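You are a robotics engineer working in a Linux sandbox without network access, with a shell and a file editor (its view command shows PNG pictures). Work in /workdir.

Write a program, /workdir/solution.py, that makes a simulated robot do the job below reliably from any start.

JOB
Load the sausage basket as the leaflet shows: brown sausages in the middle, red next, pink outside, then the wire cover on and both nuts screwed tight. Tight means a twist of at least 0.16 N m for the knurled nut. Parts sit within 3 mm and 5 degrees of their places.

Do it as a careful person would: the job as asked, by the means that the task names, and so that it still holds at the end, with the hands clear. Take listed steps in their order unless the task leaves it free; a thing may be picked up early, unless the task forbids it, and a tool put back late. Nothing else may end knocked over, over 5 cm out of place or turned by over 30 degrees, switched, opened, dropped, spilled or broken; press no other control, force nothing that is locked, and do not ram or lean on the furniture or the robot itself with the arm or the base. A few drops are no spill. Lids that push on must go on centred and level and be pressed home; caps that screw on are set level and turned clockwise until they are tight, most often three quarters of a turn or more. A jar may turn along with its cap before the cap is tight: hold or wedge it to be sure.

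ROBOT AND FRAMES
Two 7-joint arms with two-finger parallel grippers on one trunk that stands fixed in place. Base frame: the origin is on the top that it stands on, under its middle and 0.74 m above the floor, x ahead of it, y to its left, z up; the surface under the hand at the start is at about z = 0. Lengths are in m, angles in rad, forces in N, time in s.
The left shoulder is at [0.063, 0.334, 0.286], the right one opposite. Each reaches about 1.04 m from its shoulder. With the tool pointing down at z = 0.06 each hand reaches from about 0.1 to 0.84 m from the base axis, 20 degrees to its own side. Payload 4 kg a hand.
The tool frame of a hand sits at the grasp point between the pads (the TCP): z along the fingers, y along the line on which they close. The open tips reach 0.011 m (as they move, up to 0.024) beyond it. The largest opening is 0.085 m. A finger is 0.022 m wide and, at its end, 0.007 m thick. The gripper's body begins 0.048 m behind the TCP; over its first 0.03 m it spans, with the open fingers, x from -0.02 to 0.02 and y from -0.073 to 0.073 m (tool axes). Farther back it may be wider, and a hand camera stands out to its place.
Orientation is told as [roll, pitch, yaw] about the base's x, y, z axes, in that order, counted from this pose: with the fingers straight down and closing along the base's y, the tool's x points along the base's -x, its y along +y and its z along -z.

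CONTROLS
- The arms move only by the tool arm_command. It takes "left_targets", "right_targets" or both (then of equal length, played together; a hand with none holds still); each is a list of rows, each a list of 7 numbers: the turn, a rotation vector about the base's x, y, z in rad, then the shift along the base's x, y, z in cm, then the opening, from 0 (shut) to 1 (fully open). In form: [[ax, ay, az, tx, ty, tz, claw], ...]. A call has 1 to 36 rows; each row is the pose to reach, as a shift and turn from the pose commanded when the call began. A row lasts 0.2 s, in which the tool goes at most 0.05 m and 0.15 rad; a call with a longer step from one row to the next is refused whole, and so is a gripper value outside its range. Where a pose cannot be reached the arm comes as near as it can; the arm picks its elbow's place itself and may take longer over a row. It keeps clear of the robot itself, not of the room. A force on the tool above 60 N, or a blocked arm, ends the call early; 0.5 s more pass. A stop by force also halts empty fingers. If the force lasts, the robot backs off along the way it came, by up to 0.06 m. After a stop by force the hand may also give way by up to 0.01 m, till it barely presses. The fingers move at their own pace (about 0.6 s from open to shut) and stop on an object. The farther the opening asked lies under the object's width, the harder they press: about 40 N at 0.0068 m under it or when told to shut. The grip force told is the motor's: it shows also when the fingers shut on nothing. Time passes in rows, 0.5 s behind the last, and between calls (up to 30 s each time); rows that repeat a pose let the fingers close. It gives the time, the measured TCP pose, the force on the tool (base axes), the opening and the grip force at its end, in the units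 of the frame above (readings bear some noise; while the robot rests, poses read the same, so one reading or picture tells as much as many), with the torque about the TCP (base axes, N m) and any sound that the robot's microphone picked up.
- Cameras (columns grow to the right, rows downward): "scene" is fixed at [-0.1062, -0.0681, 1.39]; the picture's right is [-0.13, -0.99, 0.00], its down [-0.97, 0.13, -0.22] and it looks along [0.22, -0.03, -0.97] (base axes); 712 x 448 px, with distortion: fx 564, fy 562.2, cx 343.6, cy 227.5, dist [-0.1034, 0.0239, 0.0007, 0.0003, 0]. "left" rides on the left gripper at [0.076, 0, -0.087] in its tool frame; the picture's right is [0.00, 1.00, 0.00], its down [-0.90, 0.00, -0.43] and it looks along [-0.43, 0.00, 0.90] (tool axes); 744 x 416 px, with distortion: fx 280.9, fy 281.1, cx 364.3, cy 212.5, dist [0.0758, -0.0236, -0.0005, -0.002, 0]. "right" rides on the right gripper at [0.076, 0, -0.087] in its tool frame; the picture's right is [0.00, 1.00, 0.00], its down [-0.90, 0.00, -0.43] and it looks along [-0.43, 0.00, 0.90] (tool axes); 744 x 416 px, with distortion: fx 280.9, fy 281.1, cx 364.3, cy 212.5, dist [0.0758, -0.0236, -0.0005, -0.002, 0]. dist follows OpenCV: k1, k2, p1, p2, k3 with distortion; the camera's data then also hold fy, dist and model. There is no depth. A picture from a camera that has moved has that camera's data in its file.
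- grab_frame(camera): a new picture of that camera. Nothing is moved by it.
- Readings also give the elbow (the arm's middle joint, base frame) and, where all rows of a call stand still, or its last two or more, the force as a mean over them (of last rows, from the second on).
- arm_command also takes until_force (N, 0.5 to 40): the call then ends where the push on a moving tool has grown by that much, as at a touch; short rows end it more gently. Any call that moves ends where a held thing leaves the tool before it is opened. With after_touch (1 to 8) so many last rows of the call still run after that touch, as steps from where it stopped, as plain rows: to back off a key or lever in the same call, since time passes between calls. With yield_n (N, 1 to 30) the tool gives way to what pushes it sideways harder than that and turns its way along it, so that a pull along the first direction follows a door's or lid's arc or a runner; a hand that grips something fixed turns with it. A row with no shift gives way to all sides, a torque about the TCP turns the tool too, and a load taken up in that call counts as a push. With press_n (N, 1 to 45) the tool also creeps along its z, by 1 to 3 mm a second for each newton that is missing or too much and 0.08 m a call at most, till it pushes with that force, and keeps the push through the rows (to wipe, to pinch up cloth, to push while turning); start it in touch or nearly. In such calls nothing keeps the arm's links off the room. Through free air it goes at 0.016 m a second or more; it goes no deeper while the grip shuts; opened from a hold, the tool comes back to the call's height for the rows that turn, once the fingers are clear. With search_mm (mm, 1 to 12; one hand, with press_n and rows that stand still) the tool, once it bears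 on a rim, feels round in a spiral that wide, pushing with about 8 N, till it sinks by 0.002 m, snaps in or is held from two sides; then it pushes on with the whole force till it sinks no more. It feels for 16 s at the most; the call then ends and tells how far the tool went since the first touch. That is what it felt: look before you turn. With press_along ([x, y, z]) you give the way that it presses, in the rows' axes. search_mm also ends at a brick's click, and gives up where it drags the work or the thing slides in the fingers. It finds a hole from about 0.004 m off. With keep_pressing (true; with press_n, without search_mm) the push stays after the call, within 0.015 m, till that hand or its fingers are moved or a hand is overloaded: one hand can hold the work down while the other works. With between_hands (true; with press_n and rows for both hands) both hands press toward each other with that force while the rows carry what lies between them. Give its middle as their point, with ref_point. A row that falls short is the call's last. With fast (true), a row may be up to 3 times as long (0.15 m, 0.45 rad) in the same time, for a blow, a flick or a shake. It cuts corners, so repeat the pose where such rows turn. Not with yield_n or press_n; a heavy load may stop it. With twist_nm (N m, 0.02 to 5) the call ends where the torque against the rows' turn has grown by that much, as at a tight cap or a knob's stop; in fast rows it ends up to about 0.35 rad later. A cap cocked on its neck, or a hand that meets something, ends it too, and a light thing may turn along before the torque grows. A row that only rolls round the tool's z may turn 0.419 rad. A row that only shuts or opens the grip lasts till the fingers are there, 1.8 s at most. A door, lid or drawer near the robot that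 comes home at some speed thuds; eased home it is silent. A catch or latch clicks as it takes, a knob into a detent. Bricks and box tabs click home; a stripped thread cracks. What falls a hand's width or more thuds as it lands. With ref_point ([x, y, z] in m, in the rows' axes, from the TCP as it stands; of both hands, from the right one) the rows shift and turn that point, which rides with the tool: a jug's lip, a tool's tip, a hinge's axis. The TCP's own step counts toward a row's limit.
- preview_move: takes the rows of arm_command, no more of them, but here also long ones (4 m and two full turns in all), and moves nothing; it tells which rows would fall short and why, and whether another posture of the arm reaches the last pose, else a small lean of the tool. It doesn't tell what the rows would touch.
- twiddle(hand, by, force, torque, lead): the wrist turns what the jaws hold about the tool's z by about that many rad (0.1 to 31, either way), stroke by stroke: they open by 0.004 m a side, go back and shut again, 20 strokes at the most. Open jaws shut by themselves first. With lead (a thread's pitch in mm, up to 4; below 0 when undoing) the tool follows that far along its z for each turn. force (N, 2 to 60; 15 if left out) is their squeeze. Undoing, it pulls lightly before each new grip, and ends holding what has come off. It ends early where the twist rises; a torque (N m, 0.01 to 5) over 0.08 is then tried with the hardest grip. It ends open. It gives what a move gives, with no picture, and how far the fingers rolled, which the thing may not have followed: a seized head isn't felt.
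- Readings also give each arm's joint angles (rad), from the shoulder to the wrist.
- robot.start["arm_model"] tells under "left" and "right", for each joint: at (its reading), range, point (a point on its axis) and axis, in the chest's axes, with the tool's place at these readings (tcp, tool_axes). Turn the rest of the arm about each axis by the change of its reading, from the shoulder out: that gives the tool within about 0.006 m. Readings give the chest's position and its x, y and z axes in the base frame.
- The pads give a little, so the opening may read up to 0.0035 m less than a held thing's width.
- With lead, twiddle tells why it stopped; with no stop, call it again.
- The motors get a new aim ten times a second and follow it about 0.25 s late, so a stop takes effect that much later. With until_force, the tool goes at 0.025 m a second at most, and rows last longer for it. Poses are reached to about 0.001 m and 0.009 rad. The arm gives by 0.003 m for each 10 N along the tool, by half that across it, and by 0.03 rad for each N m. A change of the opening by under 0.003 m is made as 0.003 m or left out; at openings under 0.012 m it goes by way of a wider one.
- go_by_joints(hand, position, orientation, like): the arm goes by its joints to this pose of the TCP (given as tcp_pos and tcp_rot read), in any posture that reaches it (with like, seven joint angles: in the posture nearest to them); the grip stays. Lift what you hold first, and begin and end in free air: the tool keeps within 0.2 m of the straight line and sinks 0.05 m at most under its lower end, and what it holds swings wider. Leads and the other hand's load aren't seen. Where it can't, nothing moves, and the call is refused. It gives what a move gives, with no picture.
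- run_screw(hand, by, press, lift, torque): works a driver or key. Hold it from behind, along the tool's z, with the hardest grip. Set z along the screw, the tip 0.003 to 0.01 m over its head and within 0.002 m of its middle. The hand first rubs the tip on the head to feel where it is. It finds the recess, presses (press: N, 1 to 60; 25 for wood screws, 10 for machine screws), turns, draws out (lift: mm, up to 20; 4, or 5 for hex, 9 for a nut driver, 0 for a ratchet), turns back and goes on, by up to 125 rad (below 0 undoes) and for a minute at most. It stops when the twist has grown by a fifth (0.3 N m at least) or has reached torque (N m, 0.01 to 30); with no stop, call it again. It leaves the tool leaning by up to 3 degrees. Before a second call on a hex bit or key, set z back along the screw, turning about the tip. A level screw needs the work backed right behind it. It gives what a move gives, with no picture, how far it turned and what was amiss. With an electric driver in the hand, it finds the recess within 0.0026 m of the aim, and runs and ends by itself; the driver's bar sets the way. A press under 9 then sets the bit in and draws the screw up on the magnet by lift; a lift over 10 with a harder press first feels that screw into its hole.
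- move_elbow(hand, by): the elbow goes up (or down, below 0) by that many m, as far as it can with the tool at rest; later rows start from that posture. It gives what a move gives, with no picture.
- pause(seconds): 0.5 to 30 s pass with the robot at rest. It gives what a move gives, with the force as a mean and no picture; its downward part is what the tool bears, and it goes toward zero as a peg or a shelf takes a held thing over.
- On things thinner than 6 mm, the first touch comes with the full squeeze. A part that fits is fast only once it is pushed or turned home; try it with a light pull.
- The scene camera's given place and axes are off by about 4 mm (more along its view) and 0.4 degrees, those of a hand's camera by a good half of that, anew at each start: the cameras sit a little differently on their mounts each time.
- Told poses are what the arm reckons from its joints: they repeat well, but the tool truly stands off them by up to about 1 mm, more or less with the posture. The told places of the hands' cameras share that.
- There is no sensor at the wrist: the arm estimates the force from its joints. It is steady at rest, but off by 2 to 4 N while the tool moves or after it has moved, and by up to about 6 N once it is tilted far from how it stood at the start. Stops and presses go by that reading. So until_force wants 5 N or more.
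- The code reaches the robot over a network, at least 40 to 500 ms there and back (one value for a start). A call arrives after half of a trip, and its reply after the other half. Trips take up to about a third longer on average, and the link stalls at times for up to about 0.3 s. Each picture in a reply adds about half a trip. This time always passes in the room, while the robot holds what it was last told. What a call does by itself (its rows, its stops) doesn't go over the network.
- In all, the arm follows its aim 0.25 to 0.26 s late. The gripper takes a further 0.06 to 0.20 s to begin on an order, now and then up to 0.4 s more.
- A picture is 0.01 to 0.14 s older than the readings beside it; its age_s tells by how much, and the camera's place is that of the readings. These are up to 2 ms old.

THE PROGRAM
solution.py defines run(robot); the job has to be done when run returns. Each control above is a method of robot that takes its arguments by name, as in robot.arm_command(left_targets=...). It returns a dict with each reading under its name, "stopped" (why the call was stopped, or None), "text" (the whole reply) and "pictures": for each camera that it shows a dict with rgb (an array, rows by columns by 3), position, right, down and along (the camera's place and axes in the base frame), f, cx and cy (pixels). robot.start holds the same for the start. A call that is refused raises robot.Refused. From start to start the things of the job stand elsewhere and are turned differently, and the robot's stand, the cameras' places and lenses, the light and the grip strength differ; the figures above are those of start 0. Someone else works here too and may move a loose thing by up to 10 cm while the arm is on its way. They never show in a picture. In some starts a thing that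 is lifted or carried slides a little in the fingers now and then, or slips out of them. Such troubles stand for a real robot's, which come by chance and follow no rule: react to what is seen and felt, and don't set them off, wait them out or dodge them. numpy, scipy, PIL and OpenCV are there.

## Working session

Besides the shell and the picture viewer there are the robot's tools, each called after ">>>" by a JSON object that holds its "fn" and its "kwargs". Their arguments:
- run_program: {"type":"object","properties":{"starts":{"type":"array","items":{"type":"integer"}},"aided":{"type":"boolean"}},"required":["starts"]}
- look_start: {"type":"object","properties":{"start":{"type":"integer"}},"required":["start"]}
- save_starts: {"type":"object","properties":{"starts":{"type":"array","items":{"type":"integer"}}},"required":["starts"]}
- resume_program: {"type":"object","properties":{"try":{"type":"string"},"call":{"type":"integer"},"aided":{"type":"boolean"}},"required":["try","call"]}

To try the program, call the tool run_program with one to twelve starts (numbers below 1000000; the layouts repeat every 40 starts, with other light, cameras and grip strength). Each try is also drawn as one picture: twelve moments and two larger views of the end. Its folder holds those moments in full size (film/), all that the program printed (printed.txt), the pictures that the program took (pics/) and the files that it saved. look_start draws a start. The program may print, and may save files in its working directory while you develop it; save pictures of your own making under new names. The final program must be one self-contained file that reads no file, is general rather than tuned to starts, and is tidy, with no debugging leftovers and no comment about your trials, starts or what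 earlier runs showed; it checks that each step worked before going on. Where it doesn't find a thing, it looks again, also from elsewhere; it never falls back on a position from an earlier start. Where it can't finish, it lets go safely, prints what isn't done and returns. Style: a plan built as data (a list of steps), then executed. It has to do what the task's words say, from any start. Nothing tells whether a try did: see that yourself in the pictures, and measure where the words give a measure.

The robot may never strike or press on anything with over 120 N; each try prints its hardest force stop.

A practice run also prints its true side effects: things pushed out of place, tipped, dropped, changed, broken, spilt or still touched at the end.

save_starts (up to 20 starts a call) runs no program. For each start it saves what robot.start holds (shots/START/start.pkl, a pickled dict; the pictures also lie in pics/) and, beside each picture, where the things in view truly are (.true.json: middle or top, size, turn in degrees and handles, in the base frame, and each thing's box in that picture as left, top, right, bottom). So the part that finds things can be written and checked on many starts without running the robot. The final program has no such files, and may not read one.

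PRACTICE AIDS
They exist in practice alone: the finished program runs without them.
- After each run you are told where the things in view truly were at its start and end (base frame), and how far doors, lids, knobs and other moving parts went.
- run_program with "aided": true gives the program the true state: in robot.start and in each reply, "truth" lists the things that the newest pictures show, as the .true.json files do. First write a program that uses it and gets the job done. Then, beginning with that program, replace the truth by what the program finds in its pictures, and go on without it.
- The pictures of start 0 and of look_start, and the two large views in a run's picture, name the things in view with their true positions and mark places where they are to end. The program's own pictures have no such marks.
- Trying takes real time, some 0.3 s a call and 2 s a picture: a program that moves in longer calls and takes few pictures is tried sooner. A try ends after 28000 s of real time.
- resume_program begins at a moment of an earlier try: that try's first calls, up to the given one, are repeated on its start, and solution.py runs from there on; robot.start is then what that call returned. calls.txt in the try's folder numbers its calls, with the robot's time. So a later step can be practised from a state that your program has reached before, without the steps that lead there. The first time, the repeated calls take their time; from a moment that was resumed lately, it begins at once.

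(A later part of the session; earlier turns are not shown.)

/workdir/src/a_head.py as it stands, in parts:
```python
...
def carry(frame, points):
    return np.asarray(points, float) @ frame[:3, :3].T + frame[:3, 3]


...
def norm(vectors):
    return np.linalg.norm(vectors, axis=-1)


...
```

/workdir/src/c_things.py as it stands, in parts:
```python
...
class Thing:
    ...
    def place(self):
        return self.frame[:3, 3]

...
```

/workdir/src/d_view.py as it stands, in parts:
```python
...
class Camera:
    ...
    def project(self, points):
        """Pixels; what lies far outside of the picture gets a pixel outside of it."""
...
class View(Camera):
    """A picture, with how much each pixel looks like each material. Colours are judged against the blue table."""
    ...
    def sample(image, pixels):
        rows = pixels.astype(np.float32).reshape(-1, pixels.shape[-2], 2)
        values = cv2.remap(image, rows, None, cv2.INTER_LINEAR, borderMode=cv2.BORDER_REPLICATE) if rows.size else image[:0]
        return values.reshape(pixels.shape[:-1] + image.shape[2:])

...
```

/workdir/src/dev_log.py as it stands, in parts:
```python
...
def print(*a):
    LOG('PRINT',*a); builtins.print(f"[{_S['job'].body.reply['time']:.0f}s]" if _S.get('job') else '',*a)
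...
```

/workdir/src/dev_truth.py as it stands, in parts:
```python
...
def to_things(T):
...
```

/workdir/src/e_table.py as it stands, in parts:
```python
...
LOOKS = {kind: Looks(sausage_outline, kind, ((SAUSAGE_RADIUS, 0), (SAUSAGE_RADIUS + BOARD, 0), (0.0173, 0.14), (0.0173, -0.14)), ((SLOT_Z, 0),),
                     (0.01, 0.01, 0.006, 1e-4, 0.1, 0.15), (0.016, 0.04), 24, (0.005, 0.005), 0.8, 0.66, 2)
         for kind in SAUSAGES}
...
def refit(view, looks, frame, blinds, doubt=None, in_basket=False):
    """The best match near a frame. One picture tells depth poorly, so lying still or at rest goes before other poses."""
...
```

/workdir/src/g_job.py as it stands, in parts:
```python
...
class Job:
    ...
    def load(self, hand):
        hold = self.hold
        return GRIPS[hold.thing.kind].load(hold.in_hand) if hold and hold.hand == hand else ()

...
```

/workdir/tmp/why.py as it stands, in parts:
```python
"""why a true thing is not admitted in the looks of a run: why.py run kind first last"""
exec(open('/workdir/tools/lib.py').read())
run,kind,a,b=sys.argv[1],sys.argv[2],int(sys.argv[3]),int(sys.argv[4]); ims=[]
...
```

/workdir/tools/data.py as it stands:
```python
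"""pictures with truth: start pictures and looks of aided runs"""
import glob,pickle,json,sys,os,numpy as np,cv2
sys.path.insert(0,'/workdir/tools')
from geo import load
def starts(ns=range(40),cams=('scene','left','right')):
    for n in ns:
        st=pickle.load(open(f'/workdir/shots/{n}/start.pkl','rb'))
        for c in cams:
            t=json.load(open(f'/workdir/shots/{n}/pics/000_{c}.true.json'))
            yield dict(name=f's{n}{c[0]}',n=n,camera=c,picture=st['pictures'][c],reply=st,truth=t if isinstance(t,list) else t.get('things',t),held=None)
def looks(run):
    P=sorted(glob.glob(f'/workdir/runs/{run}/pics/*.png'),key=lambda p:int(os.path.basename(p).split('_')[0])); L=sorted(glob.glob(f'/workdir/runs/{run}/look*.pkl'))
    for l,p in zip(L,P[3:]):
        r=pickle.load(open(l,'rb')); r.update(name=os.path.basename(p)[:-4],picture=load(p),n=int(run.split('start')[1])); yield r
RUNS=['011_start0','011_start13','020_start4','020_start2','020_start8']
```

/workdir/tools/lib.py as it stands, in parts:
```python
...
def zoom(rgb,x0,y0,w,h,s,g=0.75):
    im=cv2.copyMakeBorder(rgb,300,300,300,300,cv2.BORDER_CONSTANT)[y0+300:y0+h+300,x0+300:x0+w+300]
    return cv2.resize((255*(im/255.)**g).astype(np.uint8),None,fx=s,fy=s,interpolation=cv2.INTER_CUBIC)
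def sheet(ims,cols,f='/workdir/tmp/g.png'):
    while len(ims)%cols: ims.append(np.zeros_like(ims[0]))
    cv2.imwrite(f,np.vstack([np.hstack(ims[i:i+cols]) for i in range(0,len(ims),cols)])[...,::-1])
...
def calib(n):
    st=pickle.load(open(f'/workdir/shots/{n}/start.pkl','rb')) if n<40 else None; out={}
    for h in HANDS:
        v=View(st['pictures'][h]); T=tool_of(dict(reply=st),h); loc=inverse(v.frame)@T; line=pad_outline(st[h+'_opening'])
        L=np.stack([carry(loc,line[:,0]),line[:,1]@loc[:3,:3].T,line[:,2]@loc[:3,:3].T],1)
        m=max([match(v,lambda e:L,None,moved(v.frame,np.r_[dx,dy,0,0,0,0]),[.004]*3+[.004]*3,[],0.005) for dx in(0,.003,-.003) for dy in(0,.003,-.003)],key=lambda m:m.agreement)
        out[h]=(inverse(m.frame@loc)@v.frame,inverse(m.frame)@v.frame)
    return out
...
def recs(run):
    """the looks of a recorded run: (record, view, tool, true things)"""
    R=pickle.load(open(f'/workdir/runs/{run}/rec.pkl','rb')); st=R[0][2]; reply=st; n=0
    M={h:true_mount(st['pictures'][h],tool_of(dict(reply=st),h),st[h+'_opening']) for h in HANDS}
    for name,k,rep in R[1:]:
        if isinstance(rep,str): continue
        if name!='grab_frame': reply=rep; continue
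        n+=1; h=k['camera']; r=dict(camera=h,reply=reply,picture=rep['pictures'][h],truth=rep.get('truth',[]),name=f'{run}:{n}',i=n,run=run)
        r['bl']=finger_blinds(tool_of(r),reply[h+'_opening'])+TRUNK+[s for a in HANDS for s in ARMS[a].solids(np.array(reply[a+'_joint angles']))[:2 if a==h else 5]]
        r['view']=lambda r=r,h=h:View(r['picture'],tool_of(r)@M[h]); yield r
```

View /workdir/tmp/g.png

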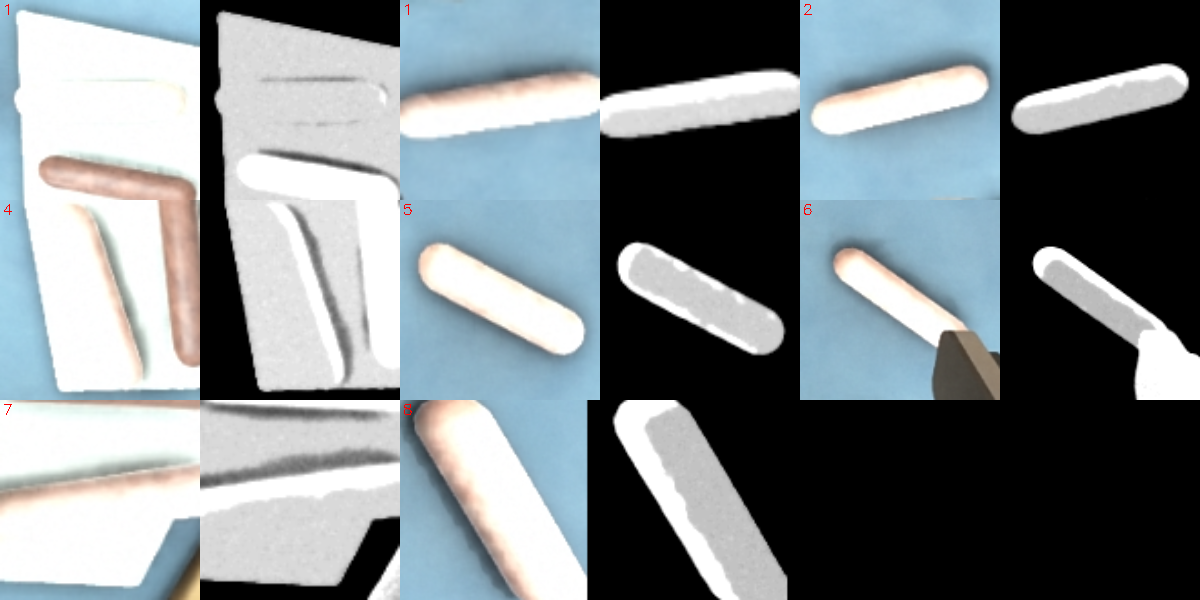

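```bash
cd /workdir; export OMP_NUM_THREADS=1; grep -n "LOSE pink" -A1 runs/028_start29/log.txt | cut -c1-120; grep -n "miss\[\]" runs/028_start29/log.txt | head -3 | cut -c1-100; cat > tmp/sat.py <<'E'
exec(open('/workdir/tools/lib.py').read())
run=sys.argv[1]; P=np.array(eval(sys.argv[2])); ims=[]; kind='pink'
st=pickle.load(open(f'/workdir/runs/{run}/rec.pkl','rb'))[0][2]
def add(rgb,v,t,bl,name):
    m=refit(v,LOOKS[kind],t.frame,bl)
    if m.share<0.6: return
    p=v.project(t.place[None])[0].astype(int); w=int(np.clip(.075*v.focus[0]/norm(t.place-v.eye),10,200)); im=cv2.resize(zoom(rgb,*(p-w),2*w,2*w,1,1),(170,170))
    cv2.putText(im,f'{name} d{norm(t.place-v.eye):.2f} a{m.agreement:.2f}',(2,14),0,0.42,(255,0,0),1); cv2.putText(im,f'med{np.median(rgb):.0f} mean{rgb.mean():.0f}',(2,164),0,0.42,(255,0,0),1); ims.append(im)
t=min(to_things(st['truth'])[0],key=lambda t:norm(t.place-P))
for c in('scene','left','right'): add(st['pictures'][c]['rgb'],View(st['pictures'][c]),t,[],c[0])
for r in recs(run):
    if r['i']<45: add(r['picture']['rgb'],r['view'](),t,r['bl'],r['camera'][0]+str(r['i']))
sheet(ims[:28],7)
E
python tmp/sat.py 028_start29 "[0.261,-0.185,0.02]"
```

```text
50:  LOSE pink [ 261.6 -186.6   19.7]
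51-  look23 r t201 z0.14 miss['pink'] re(0.4,0.2,-0.6,0.5°)
--
95:  LOSE pink [ 114.6 -655.8   11.9]
96-  look55 r t482 z0.29 miss['pink'] co(1.1,-0.2,-0.6,-0.2°)
30:  look15 r t131 z0.13 miss[] ba(-0.4,-1.2,-0.6,-0.8°) br*(-1.4,-0.6,-0.3,0.1°)
32:  look16 r t133 z0.07 miss[] ba(-0.5,-0.9,-0.4,-0.7°) br*(-0.5,-0.0,-0.4,0.2°)
36:  look17 r t146 z0.22 miss[] ba(0.3,-0.6,-0.7,-0.8°) co(0.3,-1.3,-0.0,-0.3°)
```

View /workdir/tmp/g.png

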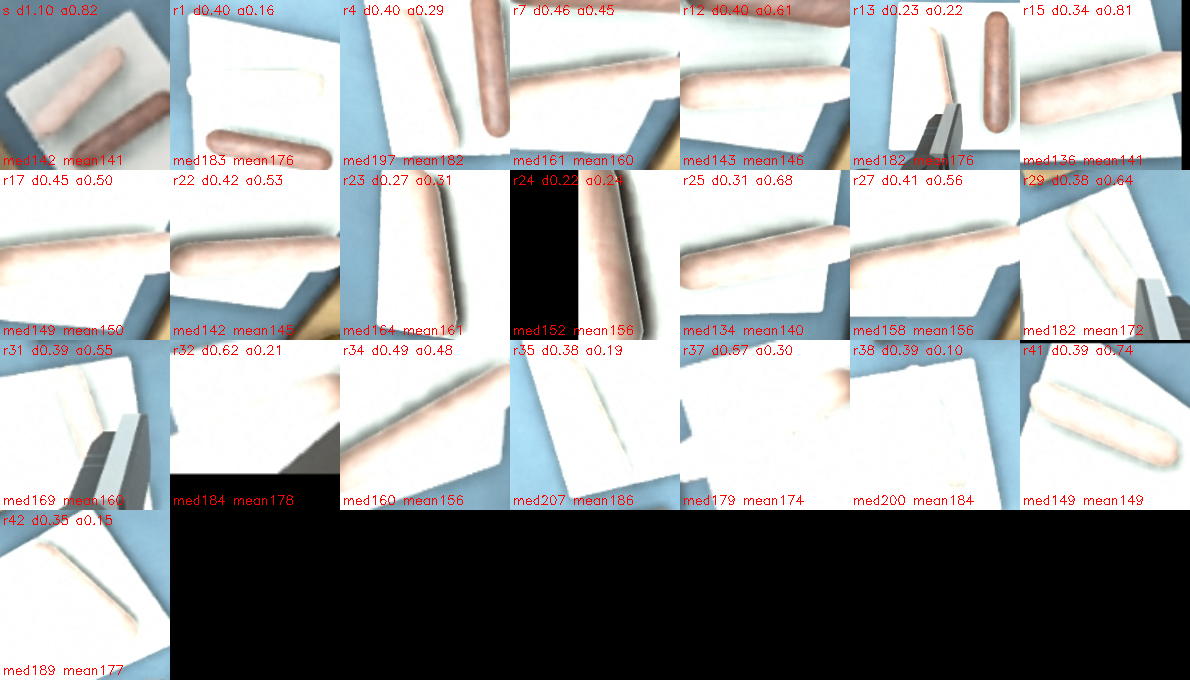

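```bash
cd /workdir; export OMP_NUM_THREADS=1; cat > tmp/expo.py <<'E'
exec(open('/workdir/tools/lib.py').read())
out={}
for r in starts(range(40)):
    v=View(r['picture']); rgb=r['picture']['rgb']; t=rgb[v.materials['table']>0.9]
    s=[]
    for p in to_things(r['truth'])[0]:
        if p.kind=='pink':
            uv=v.project(carry(p.frame,np.outer(np.linspace(-.04,.04,9),X)))
            if (uv>0).all() and (uv<v.size).all(): s.append(int(np.median(v.sample(v.rgb,uv)[:,1])))
    out.setdefault(r['n'],[]).append(f"{r['camera'][0]} {int(np.percentile(t[:,1],80)) if len(t) else 0:3d} {str(s):11s}")
for n in range(0,40,2): print(f'{n:2d}',*out[n],f'| {n+1:2d}',*out[n+1])
E
python tmp/expo.py
```

```text
 0 s 136 [163, 207]  l 179 []          r 159 []          |  1 s 120 [195, 157]  l 133 []          r 126 []         
 2 s 153 [235, 210]  l 173 [253]       r 158 []          |  3 s 163 [230, 204]  l 183 []          r 154 []         
 4 s 120 [198, 164]  l 131 []          r 143 [164, 222]  |  5 s 157 [170, 169]  l 181 [235]       r 153 []         
 6 s 141 [184, 204]  l 163 [250]       r 137 []          |  7 s 113 [196, 117]  l 146 [235]       r 147 []         
 8 s 110 [180, 162]  l 122 [196]       r 138 []          |  9 s 143 [194, 200]  l 165 [243]       r 155 []         
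10 s 133 [213, 173]  l 126 [209]       r 114 []          | 11 s 140 [178, 178]  l 121 [185]       r 118 []         
12 s 158 [217, 226]  l 185 [243]       r 166 []          | 13 s 141 [205, 226]  l 177 [251]       r 171 [250]      
14 s 120 [173, 181]  l 147 [243]       r 154 []          | 15 s 119 [179, 168]  l 146 []          r 139 [220]      
16 s 144 [226, 214]  l 183 []          r 144 []          | 17 s 134 [170, 161]  l 124 [200]       r 128 []         
18 s 128 [196, 193]  l 140 [229]       r 127 []          | 19 s 108 [168]       l 135 [210]       r 112 []         
20 s 137 [222, 213]  l 156 [240]       r 141 []          | 21 s 141 [215, 202]  l 164 [223]       r 168 []         
22 s 133 [198, 194]  l 164 [246]       r 142 []          | 23 s 131 [185, 182]  l 143 [204]       r 147 []         
24 s 131 [206, 190]  l 172 []          r 162 [251]       | 25 s  98 [154, 115]  l 153 [219]       r 137 [208]      
26 s 120 [129, 165]  l 131 [202]       r 116 []          | 27 s 133 [207, 205]  l 151 []          r 139 []         
28 s 114 [160, 143]  l 120 [179]       r 133 []          | 29 s 134 [195, 176]  l 158 []          r 199 [254]      
30 s 130 [128, 169]  l 151 [233]       r 152 []          | 31 s 120 [185, 156]  l 114 [180]       r 116 []         
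32 s 155 [229, 203]  l 165 []          r 124 []          | 33 s 146 [225, 211]  l 149 [221]       r 107 [151]      
34 s 116 [176, 153]  l 125 [205]       r 109 []          | 35 s 153 [214, 227]  l 121 []          r 169 [235, 220] 
36 s 120 [183, 165]  l 152 [236]       r 116 []          | 37 s 123 [194, 150]  l 123 [206]       r 131 []         
38 s 128 [205, 183]  l 132 [208]       r 143 [196]       | 39 s 149 [231, 240]  l 153 [237]       r 100 []         
```

```bash
cd /workdir; sed -n '/look2[0-9] /,$p' runs/028_start36/log.txt | grep -v "stop arm_command stopped in row . (.* the force\|lower short\|thread False" | cut -c1-150 | awk '/held a/{h=$0;next}{print $0 (h?" |" substr(h,7):""); h=""}' | sed -n '1,125p' | grep -v "^inspect br\|^withdraw"
```

```text
  look20 r t208 z0.14 miss[] ba(-0.6,-0.1,-0.1,-0.2°) re*(-0.9,-0.2,0.0,-0.2°)
  look21 r t210 z0.07 miss[] ba(-0.4,0.4,-0.0,-0.2°) re*(-0.1,0.5,0.1,-0.2°) | a 0.78 s 0.93 [-0.1 -0.1 -0.2] 0.0
  look22 r t222 z0.23 miss[] co(-1.3,1.0,0.6,-0.4°) ba(-0.5,0.6,-0.4,-0.3°)
  look23 l t240 z0.13 miss[] pi(0.7,-1.1,-0.1,-1.0°)
  look24 l t243 z0.06 miss[] pi(0.6,-0.9,-0.6,-0.7°)
   stop arm_command stopped in row 5 (left hand): the held thing left the tool; the comman
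PRINT stopped in row 5 (left hand): the held thing left the tool; the commanded pose is now the measured one
  LOSE pink [302.  -61.9 115.4]
PRINT the pink is not in the fingers
  look25 l t255 z0.32 miss[] co(-0.3,0.9,0.5,-0.7°) ba(-0.4,-0.3,-0.6,-0.7°)
  look26 l t270 z0.21 miss[] co(-0.5,-2.7,0.6,-0.5°) ba(-0.6,-2.8,0.3,-0.7°)
  look27 l t286 z0.12 miss[] co(-0.8,-0.5,0.4,-0.7°) pi(0.7,-1.0,-0.4,0.0°)
  look28 l t288 z0.06 miss[] nu(0.9,-0.9,0.0) pi(0.5,-1.4,-0.2,0.0°)
take left pink open 0.0223 F 9.7 cost 1.0 pitch 0.56
  look29 l t314 z0.14 miss[] co(-0.3,-1.5,0.5,-0.6°) ba(-1.0,-2.2,0.1,-0.6°) pi*(-0.2,-1.1,0.1,-0.6°) | a 0.62 s 1.0 [-0.1 -0.2  0.5] 0.0
  look30 l t316 z0.07 miss[] ba(-0.2,-1.5,0.4,-0.6°) pi*(0.1,-0.6,1.0,-0.4°) | a 0.76 s 1.0 [0.  0.  0.3] 0.0
  look31 l t328 z0.23 miss[] co(-1.0,-2.2,0.6,-0.8°) ba(-1.2,-1.8,0.3,-0.8°)
PRINT relay pink
  look32 r t345 z0.14 miss[] pi(0.0,0.5,-0.3,0.3°)
  look33 r t347 z0.07 miss[] pi(0.3,0.2,-0.2,0.2°)
   stop arm_command stopped in row 4 (right hand): the held thing left the tool; the comma
PRINT stopped in row 4 (right hand): the held thing left the tool; the commanded pose is now the measured one
  LOSE pink [ 143.4 -588.8  118.4]
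PRINT the pink is not in the fingers
  look34 r t366 z0.31 miss['pink'] co(-1.0,-2.2,0.6,-0.8°) ba(-0.1,0.2,0.2,-0.3°)
  look35 r t371 z0.31 miss[] co(-0.6,0.4,0.2,-0.2°) ba(0.0,-0.6,-0.0,-0.2°)
  look36 r t380 z0.23 miss[] co(-1.2,1.5,0.0,-0.3°) ba(-0.7,0.5,-0.5,-0.2°)
  look37 r t386 z0.13 miss[] pi(0.3,0.7,-0.3,0.3°)
  look38 r t388 z0.07 miss[] pi(0.4,0.7,-0.2,0.2°)
take right pink open 0.0229 F 10.1 cost 1.7 pitch 0.43
  look39 r t401 z0.14 miss[] co(-0.8,1.6,0.2,-0.4°) ba(-0.7,1.1,-0.3,-0.3°) pi*(-0.2,0.0,0.1,0.7°) | a 0.59 s 0.9 [-0.4 -0.1 -0.1] 0.0
  look40 r t403 z0.07 miss[] ba(-0.5,0.7,-0.2,-0.4°) pi*(-1.0,0.2,-0.1,0.6°) | a 0.72 s 0.9 [-0.  -0.  -0.1] 0.0
  look41 r t415 z0.21 miss[] co(-0.8,0.6,-0.1,-0.2°) ba(-1.3,-0.5,-0.5,-0.2°)
  look42 l t432 z0.14 miss[] co(1.4,-0.1,0.7,-0.4°) ba(0.3,-0.8,-1.0,-0.6°)
  look43 l t434 z0.07 miss[] co(1.2,0.3,0.7,-0.5°) ba(-0.5,-0.4,-0.9,-0.6°)
take left cover open 0.018 F 37.0 cost 0.1 pitch 0.56
  look44 l t446 z0.17 miss[] co*(1.5,0.3,5.0,0.1°) | a 0.65 s 0.47 [ 0.2 -0.  -3.8] 0.0
  SLID [-5.   1.5  7.3] tilt 1
  look45 l t448 z0.11 miss[] co*(1.2,-1.0,3.4,0.6°) | a 0.66 s 0.48 [-0.4 -0.1 -1.4] 0.3
  SLID [-5.6  1.2  6.6] tilt 1
  look46 r t470 z0.24 miss[] co(0.1,-0.3,-0.2,-0.2°) ba(-0.7,-0.3,-0.7,-0.2°)
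inspect co[ 0.1  0.  40. ]P
  look47 l t481 z0.13 miss[] nu(1.5,-0.9,0.0)
  look48 l t483 z0.06 miss[] nu(1.2,-0.6,0.0)
take left nut open 0.0245 F 38.1 cost 0.1 pitch 0.3
  look49 l t493 z0.18 miss[] nu*(0.5,-0.9,0.5) ba(-0.2,-2.5,1.1,-0.6°) | a 0.77 s 1.0 [0.  0.  0.4] -0.0
  look50 l t495 z0.11 miss[] nu*(0.1,-1.3,0.8) ba(0.1,-2.1,1.1,-0.7°) | a 0.82 s 1.0 [-0.2 -0.1  0.3] -0.0
  thread True
  look51 r t521 z0.23 miss[] ba(-0.3,0.4,-0.6,0.7°)
inspect nu[-126.9    0.1   56.6]
  look52 r t528 z0.12 miss[] nu(-0.1,0.7,0.0)
  look53 r t530 z0.06 miss[] nu(-0.6,0.9,0.0)
   stop arm_command stopped in row 5 (right hand): the held thing left the tool; the comma
PRINT stopped in row 5 (right hand): the held thing left the tool; the commanded pose is now the measured one
  LOSE nut [ 463.5 -522.8  103.5]
PRINT the nut is not in the fingers
  look54 r t545 z0.31 miss[] ba(-1.9,0.1,-0.6,0.8°)
  look55 r t550 z0.23 miss[] ba(-0.1,0.1,-0.5,0.7°)
inspect nu[-126.9    0.1   56.6]
  look56 r t564 z0.13 miss[] ba(-0.8,-0.4,-0.3,-0.1°) nu(0.2,0.0,-0.0)
  look57 r t566 z0.06 miss[] nu(-0.2,-1.1,-0.1)
take right nut open 0.0239 F 37.7 cost 0.2 pitch 0.3
  look58 r t579 z0.18 miss[] ba(-0.6,-0.0,-0.2,0.6°) nu*(-1.8,0.1,0.0) | a 0.67 s 1.0 [-0.3  0.1 -0.3] -0.0
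  look59 r t581 z0.10 miss[] ba(0.2,0.7,-0.3,0.7°) nu*(-1.9,0.4,0.7) | a 0.63 s 1.0 [ 0.   0.1 -0.2] -0.0
  look60 r t591 z0.10 miss[] ba(0.5,0.9,-0.4,0.6°) nu*(-1.8,0.2,0.5) | a 0.68 s 1.0 [-0.  -0.  -0.2] -0.0
  look61 r t602 z0.10 miss[] ba(0.2,0.6,-0.1,0.6°) nu*(-1.9,-0.0,0.4) | a 0.67 s 1.0 [ 0.1 -0.1 -0.2] -0.0
  look62 r t612 z0.10 miss[] ba(0.7,0.8,-0.1,-0.1°) nu*(-1.8,0.8,0.3) | a 0.62 s 1.0 [ 0.   0.1 -0.1] -0.0
  look63 r t622 z0.11 miss[] ba(0.5,1.0,-0.2,-0.3°) nu*(-1.8,0.4,-0.7) | a 0.65 s 1.0 [ 0.1 -0.  -0.1] -0.0
  look64 r t633 z0.11 miss[] ba(0.9,0.6,-0.3,-0.2°) nu*(-2.0,0.1,-0.3) | a 0.66 s 1.0 [ 0.1  0.  -0. ] -0.0
  look65 r t643 z0.11 miss[] ba(0.5,0.8,-0.3,-0.3°) nu*(-2.1,0.8,-0.4) | a 0.72 s 1.0 [ 0.1 -0.  -0.1] -0.0
  SLID [-2.2 -0.7  0.1] tilt 179
PRINT set_down nut
  look66 r t658 z0.13 miss[] ba(-0.8,0.3,-0.4,-0.3°) nu*(-0.9,-0.7,-0.3) | a 0.71 s 1.0 [ 0.4 -0.1 -1.7] -0.0
  SLID [-2.2  0.2  2. ] tilt 176
   stop arm_command stopped in row 11 (right hand): the force on the tool changed by as mu
  look67 r t669 z0.13 miss[] ba(-1.1,0.1,-0.3,-0.2°) nu(-1.3,0.3,0.3)
  look68 r t672 z0.23 miss[] ba(-0.2,-0.6,-0.3,-0.2°)
inspect nu[-126.9    0.1   56.6]
  look69 r t676 z0.12 miss[] ba(-0.9,-0.2,-0.2,-0.4°) nu(-0.4,0.9,0.0)
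  look70 r t678 z0.06 miss[] ba(-1.5,-0.0,0.1,-0.3°) nu(-0.9,0.4,7.4)
  LOSE nut [ 341.4 -474.8   15.4]
PRINT the nut is not in the fingers
  look71 r t690 z0.29 miss[] ba(-2.0,-0.6,-0.0,-0.2°)
  look72 r t696 z0.21 miss[] ba(-1.4,-0.4,-0.0,-0.3°)
inspect nu[-126.9    0.1   56.6]
  look73 r t699 z0.12 miss[] ba(-1.4,-0.6,-0.0,-0.2°) nu(-0.2,0.0,-0.2)
  look74 r t701 z0.06 miss[] ba(-1.4,0.1,0.1,-0.1°) nu(-0.4,-0.1,7.4)
  LOSE nut [ 340.1 -477.4   15.4]
PRINT the nut is not in the fingers
  look75 r t714 z0.29 miss[] ba(-0.6,-0.8,0.0,-0.2°)
  look76 r t716 z0.21 miss[] ba(-0.9,-0.1,-0.0,-0.3°)
inspect nu[-126.9    0.1   56.6]
  look77 r t719 z0.12 miss[] ba(-1.1,-0.2,0.1,-0.2°) nu(0.2,-0.1,-0.2)
  look78 r t721 z0.06 miss[] ba(-1.6,0.0,0.3,-0.2°) nu(-0.3,-0.4,7.4)
  LOSE nut [ 338.5 -480.8   15.4]
PRINT the nut is not in the fingers
  look79 r t736 z0.31 miss[] ba(-0.0,-0.5,0.5,-0.3°)
  look80 r t738 z0.23 miss[] ba(0.1,0.5,-1.0,-0.2°)
inspect nu[-126.9    0.1   56.6]
  look81 r t742 z0.13 miss[] ba(-1.2,0.2,0.5,-0.2°) nu(-0.1,0.8,7.8)
  look82 r t744 z0.06 miss[] ba(-0.9,0.2,0.2,-0.3°) nu(0.0,-0.2,-0.3)
take right nut open 0.0245 F 37.7 cost 0.0 pitch 0.43
  look83 r t754 z0.17 miss[] ba(-0.3,0.1,0.3,-0.2°) nu*(-0.4,0.0,-0.5) | a 0.71 s 1.0 [-0.5 -0.1 -0.3] -0.0
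  look84 r t756 z0.11 miss[] ba(-0.4,0.3,-0.3,-0.3°) nu*(-1.5,0.1,-0.7) | a 0.73 s 1.0 [-0.3  0.1 -0.1] -0.0
  look85 r t766 z0.11 miss[] ba(-0.5,0.6,-0.1,-0.4°) nu*(-1.1,0.5,-0.2) | a 0.82 s 1.0 [-0.1  0.1 -0. ] -0.0
  look86 r t776 z0.11 miss[] ba(0.1,0.3,-0.1,-0.3°) nu*(-1.2,-0.0,-0.7) | a 0.8 s 1.0 [ 0.1  0.1 -0. ] 0.0
  look87 r t786 z0.11 miss[] ba(-0.5,0.2,-0.1,-0.2°) nu*(-1.4,0.4,-0.0) | a 0.8 s 1.0 [-0. -0.  0.] -0.0
  look88 r t796 z0.11 miss[] ba(-0.4,0.1,-0.4,-0.2°) nu*(-1.7,0.4,-0.6) | a 0.81 s 1.0 [-0.1  0.  -0. ] 0.0
  look89 r t806 z0.10 miss[] ba(-0.2,0.2,-0.3,-0.3°) nu*(-1.5,0.8,-0.4) | a 0.8 s 1.0 [ 0.1 -0.  -0. ] 0.0
  look90 r t816 z0.11 miss[] ba(-0.0,0.1,-0.3,-0.1°) nu*(-1.5,-0.1,-0.9) | a 0.76 s 1.0 [-0.   0.1  0.1] -0.0
PRINT set_down nut
   stop go_by_joints stopped (right hand): the held thing left the tool; the commanded pose
PRINT stopped (right hand): the held thing left the tool; the commanded pose is now the measured one
  LOSE nut [ 396.2 -353.4  108.6]
```

```bash
cd /workdir; export OMP_NUM_THREADS=1; cat > tmp/nutv.py <<'E'
exec(open('/workdir/tools/lib.py').read())
run=sys.argv[1]; I=list(map(int,sys.argv[2:])); ims=[]
for r in recs(run):
    if r['i'] not in I: continue
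    v=r['view'](); N=[t for t in to_things(r['truth'])[0] if t.kind=='nut']; t=min(N,key=lambda t:t.place[0]*-1 if r['i']>51 else -t.place[1])
    p=v.project(t.place[None])[0].astype(int); w=int(.022*281/norm(t.place-v.eye)); im=cv2.resize(zoom(r['picture']['rgb'],*(p-w),2*w,2*w,1,0.85),(240,240),interpolation=cv2.INTER_CUBIC)
    cv2.putText(im,f"{r['i']} d{norm(t.place-v.eye):.2f} tilt{t.tilt} z{t.place[2]*1000:.0f}",(2,14),0,0.5,(255,0,0),1); ims.append(im)
    print(r['i'],[(u['centre'],u['tilt'],u['size']) for u in r['truth'] if 'nut' in u['name']][-1])
sheet(ims,5)
E
python tmp/nutv.py 028_start36 47 48 52 53 54 56 57 58 67 68 69 70 81 82 83 | head -8; sed -n '/LOSE nut . 396/,$p' runs/028_start36/log.txt | grep look | head -6 | cut -c1-120
```

```text
47 ([0.497, -0.524, 0.008], 0, [0.025, 0.025, 0.016])
48 ([0.497, -0.524, 0.008], 0, [0.025, 0.025, 0.016])
52 ([0.497, -0.524, 0.008], 0, [0.025, 0.025, 0.016])
53 ([0.497, -0.524, 0.008], 0, [0.025, 0.025, 0.016])
54 ([0.466, -0.58, 0.008], 180, [0.025, 0.025, 0.016])
56 ([0.466, -0.58, 0.008], 180, [0.025, 0.025, 0.016])
57 ([0.466, -0.58, 0.008], 180, [0.025, 0.025, 0.016])
58 ([0.236, -0.454, 0.156], 179, [0.025, 0.025, 0.016])
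  look91 r t837 z0.31 miss[] ba(-2.5,-0.1,-0.3,0.8°)
  look92 r t840 z0.21 miss[] ba(-1.2,-0.9,-0.4,0.7°)
  look93 r t846 z0.12 miss[] ba(-1.7,-0.5,-0.4,0.6°) nu(0.3,0.2,-0.1)
  look94 r t848 z0.06 miss[] ba(-1.7,-1.0,-0.3,0.5°) nu(-0.1,0.3,-0.1)
  look95 r t860 z0.17 miss[] ba(-0.7,-0.5,0.3,0.7°) nu*(-0.4,0.3,-0.7)
  look96 r t862 z0.11 miss[] ba(-0.7,0.0,-0.2,0.5°) nu*(-0.7,0.5,-0.4)
```

View /workdir/tmp/g.png

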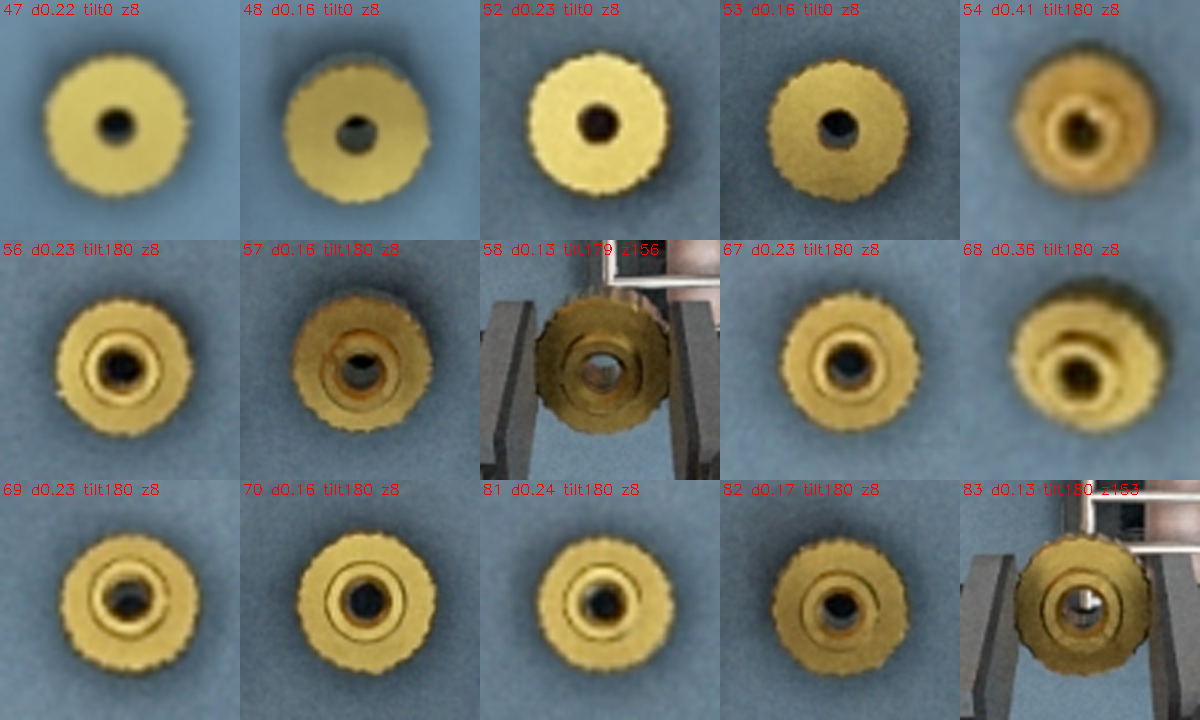

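```bash
cd /workdir; export OMP_NUM_THREADS=1; cat > tmp/pics.py <<'E'
exec(open('/workdir/tools/lib.py').read())
ims=[]
for spec in sys.argv[1:]:
    run,I=spec.split(':'); I=list(map(int,I.split(',')))
    for r in recs(run):
        if r['i'] in I: im=cv2.resize(r['picture']['rgb'],(558,312),interpolation=cv2.INTER_AREA); cv2.putText(im,f"{r['i']}{r['camera'][0]}",(2,16),0,0.6,(255,0,0),2); ims.append(im)
sheet(ims,2)
E
python tmp/pics.py 028_start29:13,14,8,9; grep "look\(8\|9\|13\|14\) " runs/028_start29/log.txt | cut -c1-120
```

```text
  look8 r t72 z0.13 miss['pink'] ba(0.4,1.3,-1.1,-0.8°) co(0.6,0.0,-0.6,-0.2°) br(0.1,-0.6,-0.6,-0.3°)
  look9 r t76 z0.06 miss['pink'] br(0.1,-0.6,-0.3,0.0°)
  look13 r t113 z0.13 miss['pink'] ba(-0.4,-2.3,-0.8,-0.8°) co(0.2,-1.4,-0.2,-0.2°) br(1.2,-0.5,-0.5,-0.7°)
  look14 r t116 z0.06 miss['pink'] ba(-0.5,-2.2,-0.7,-0.9°) br(0.6,-0.6,-0.1,-0.6°)
```

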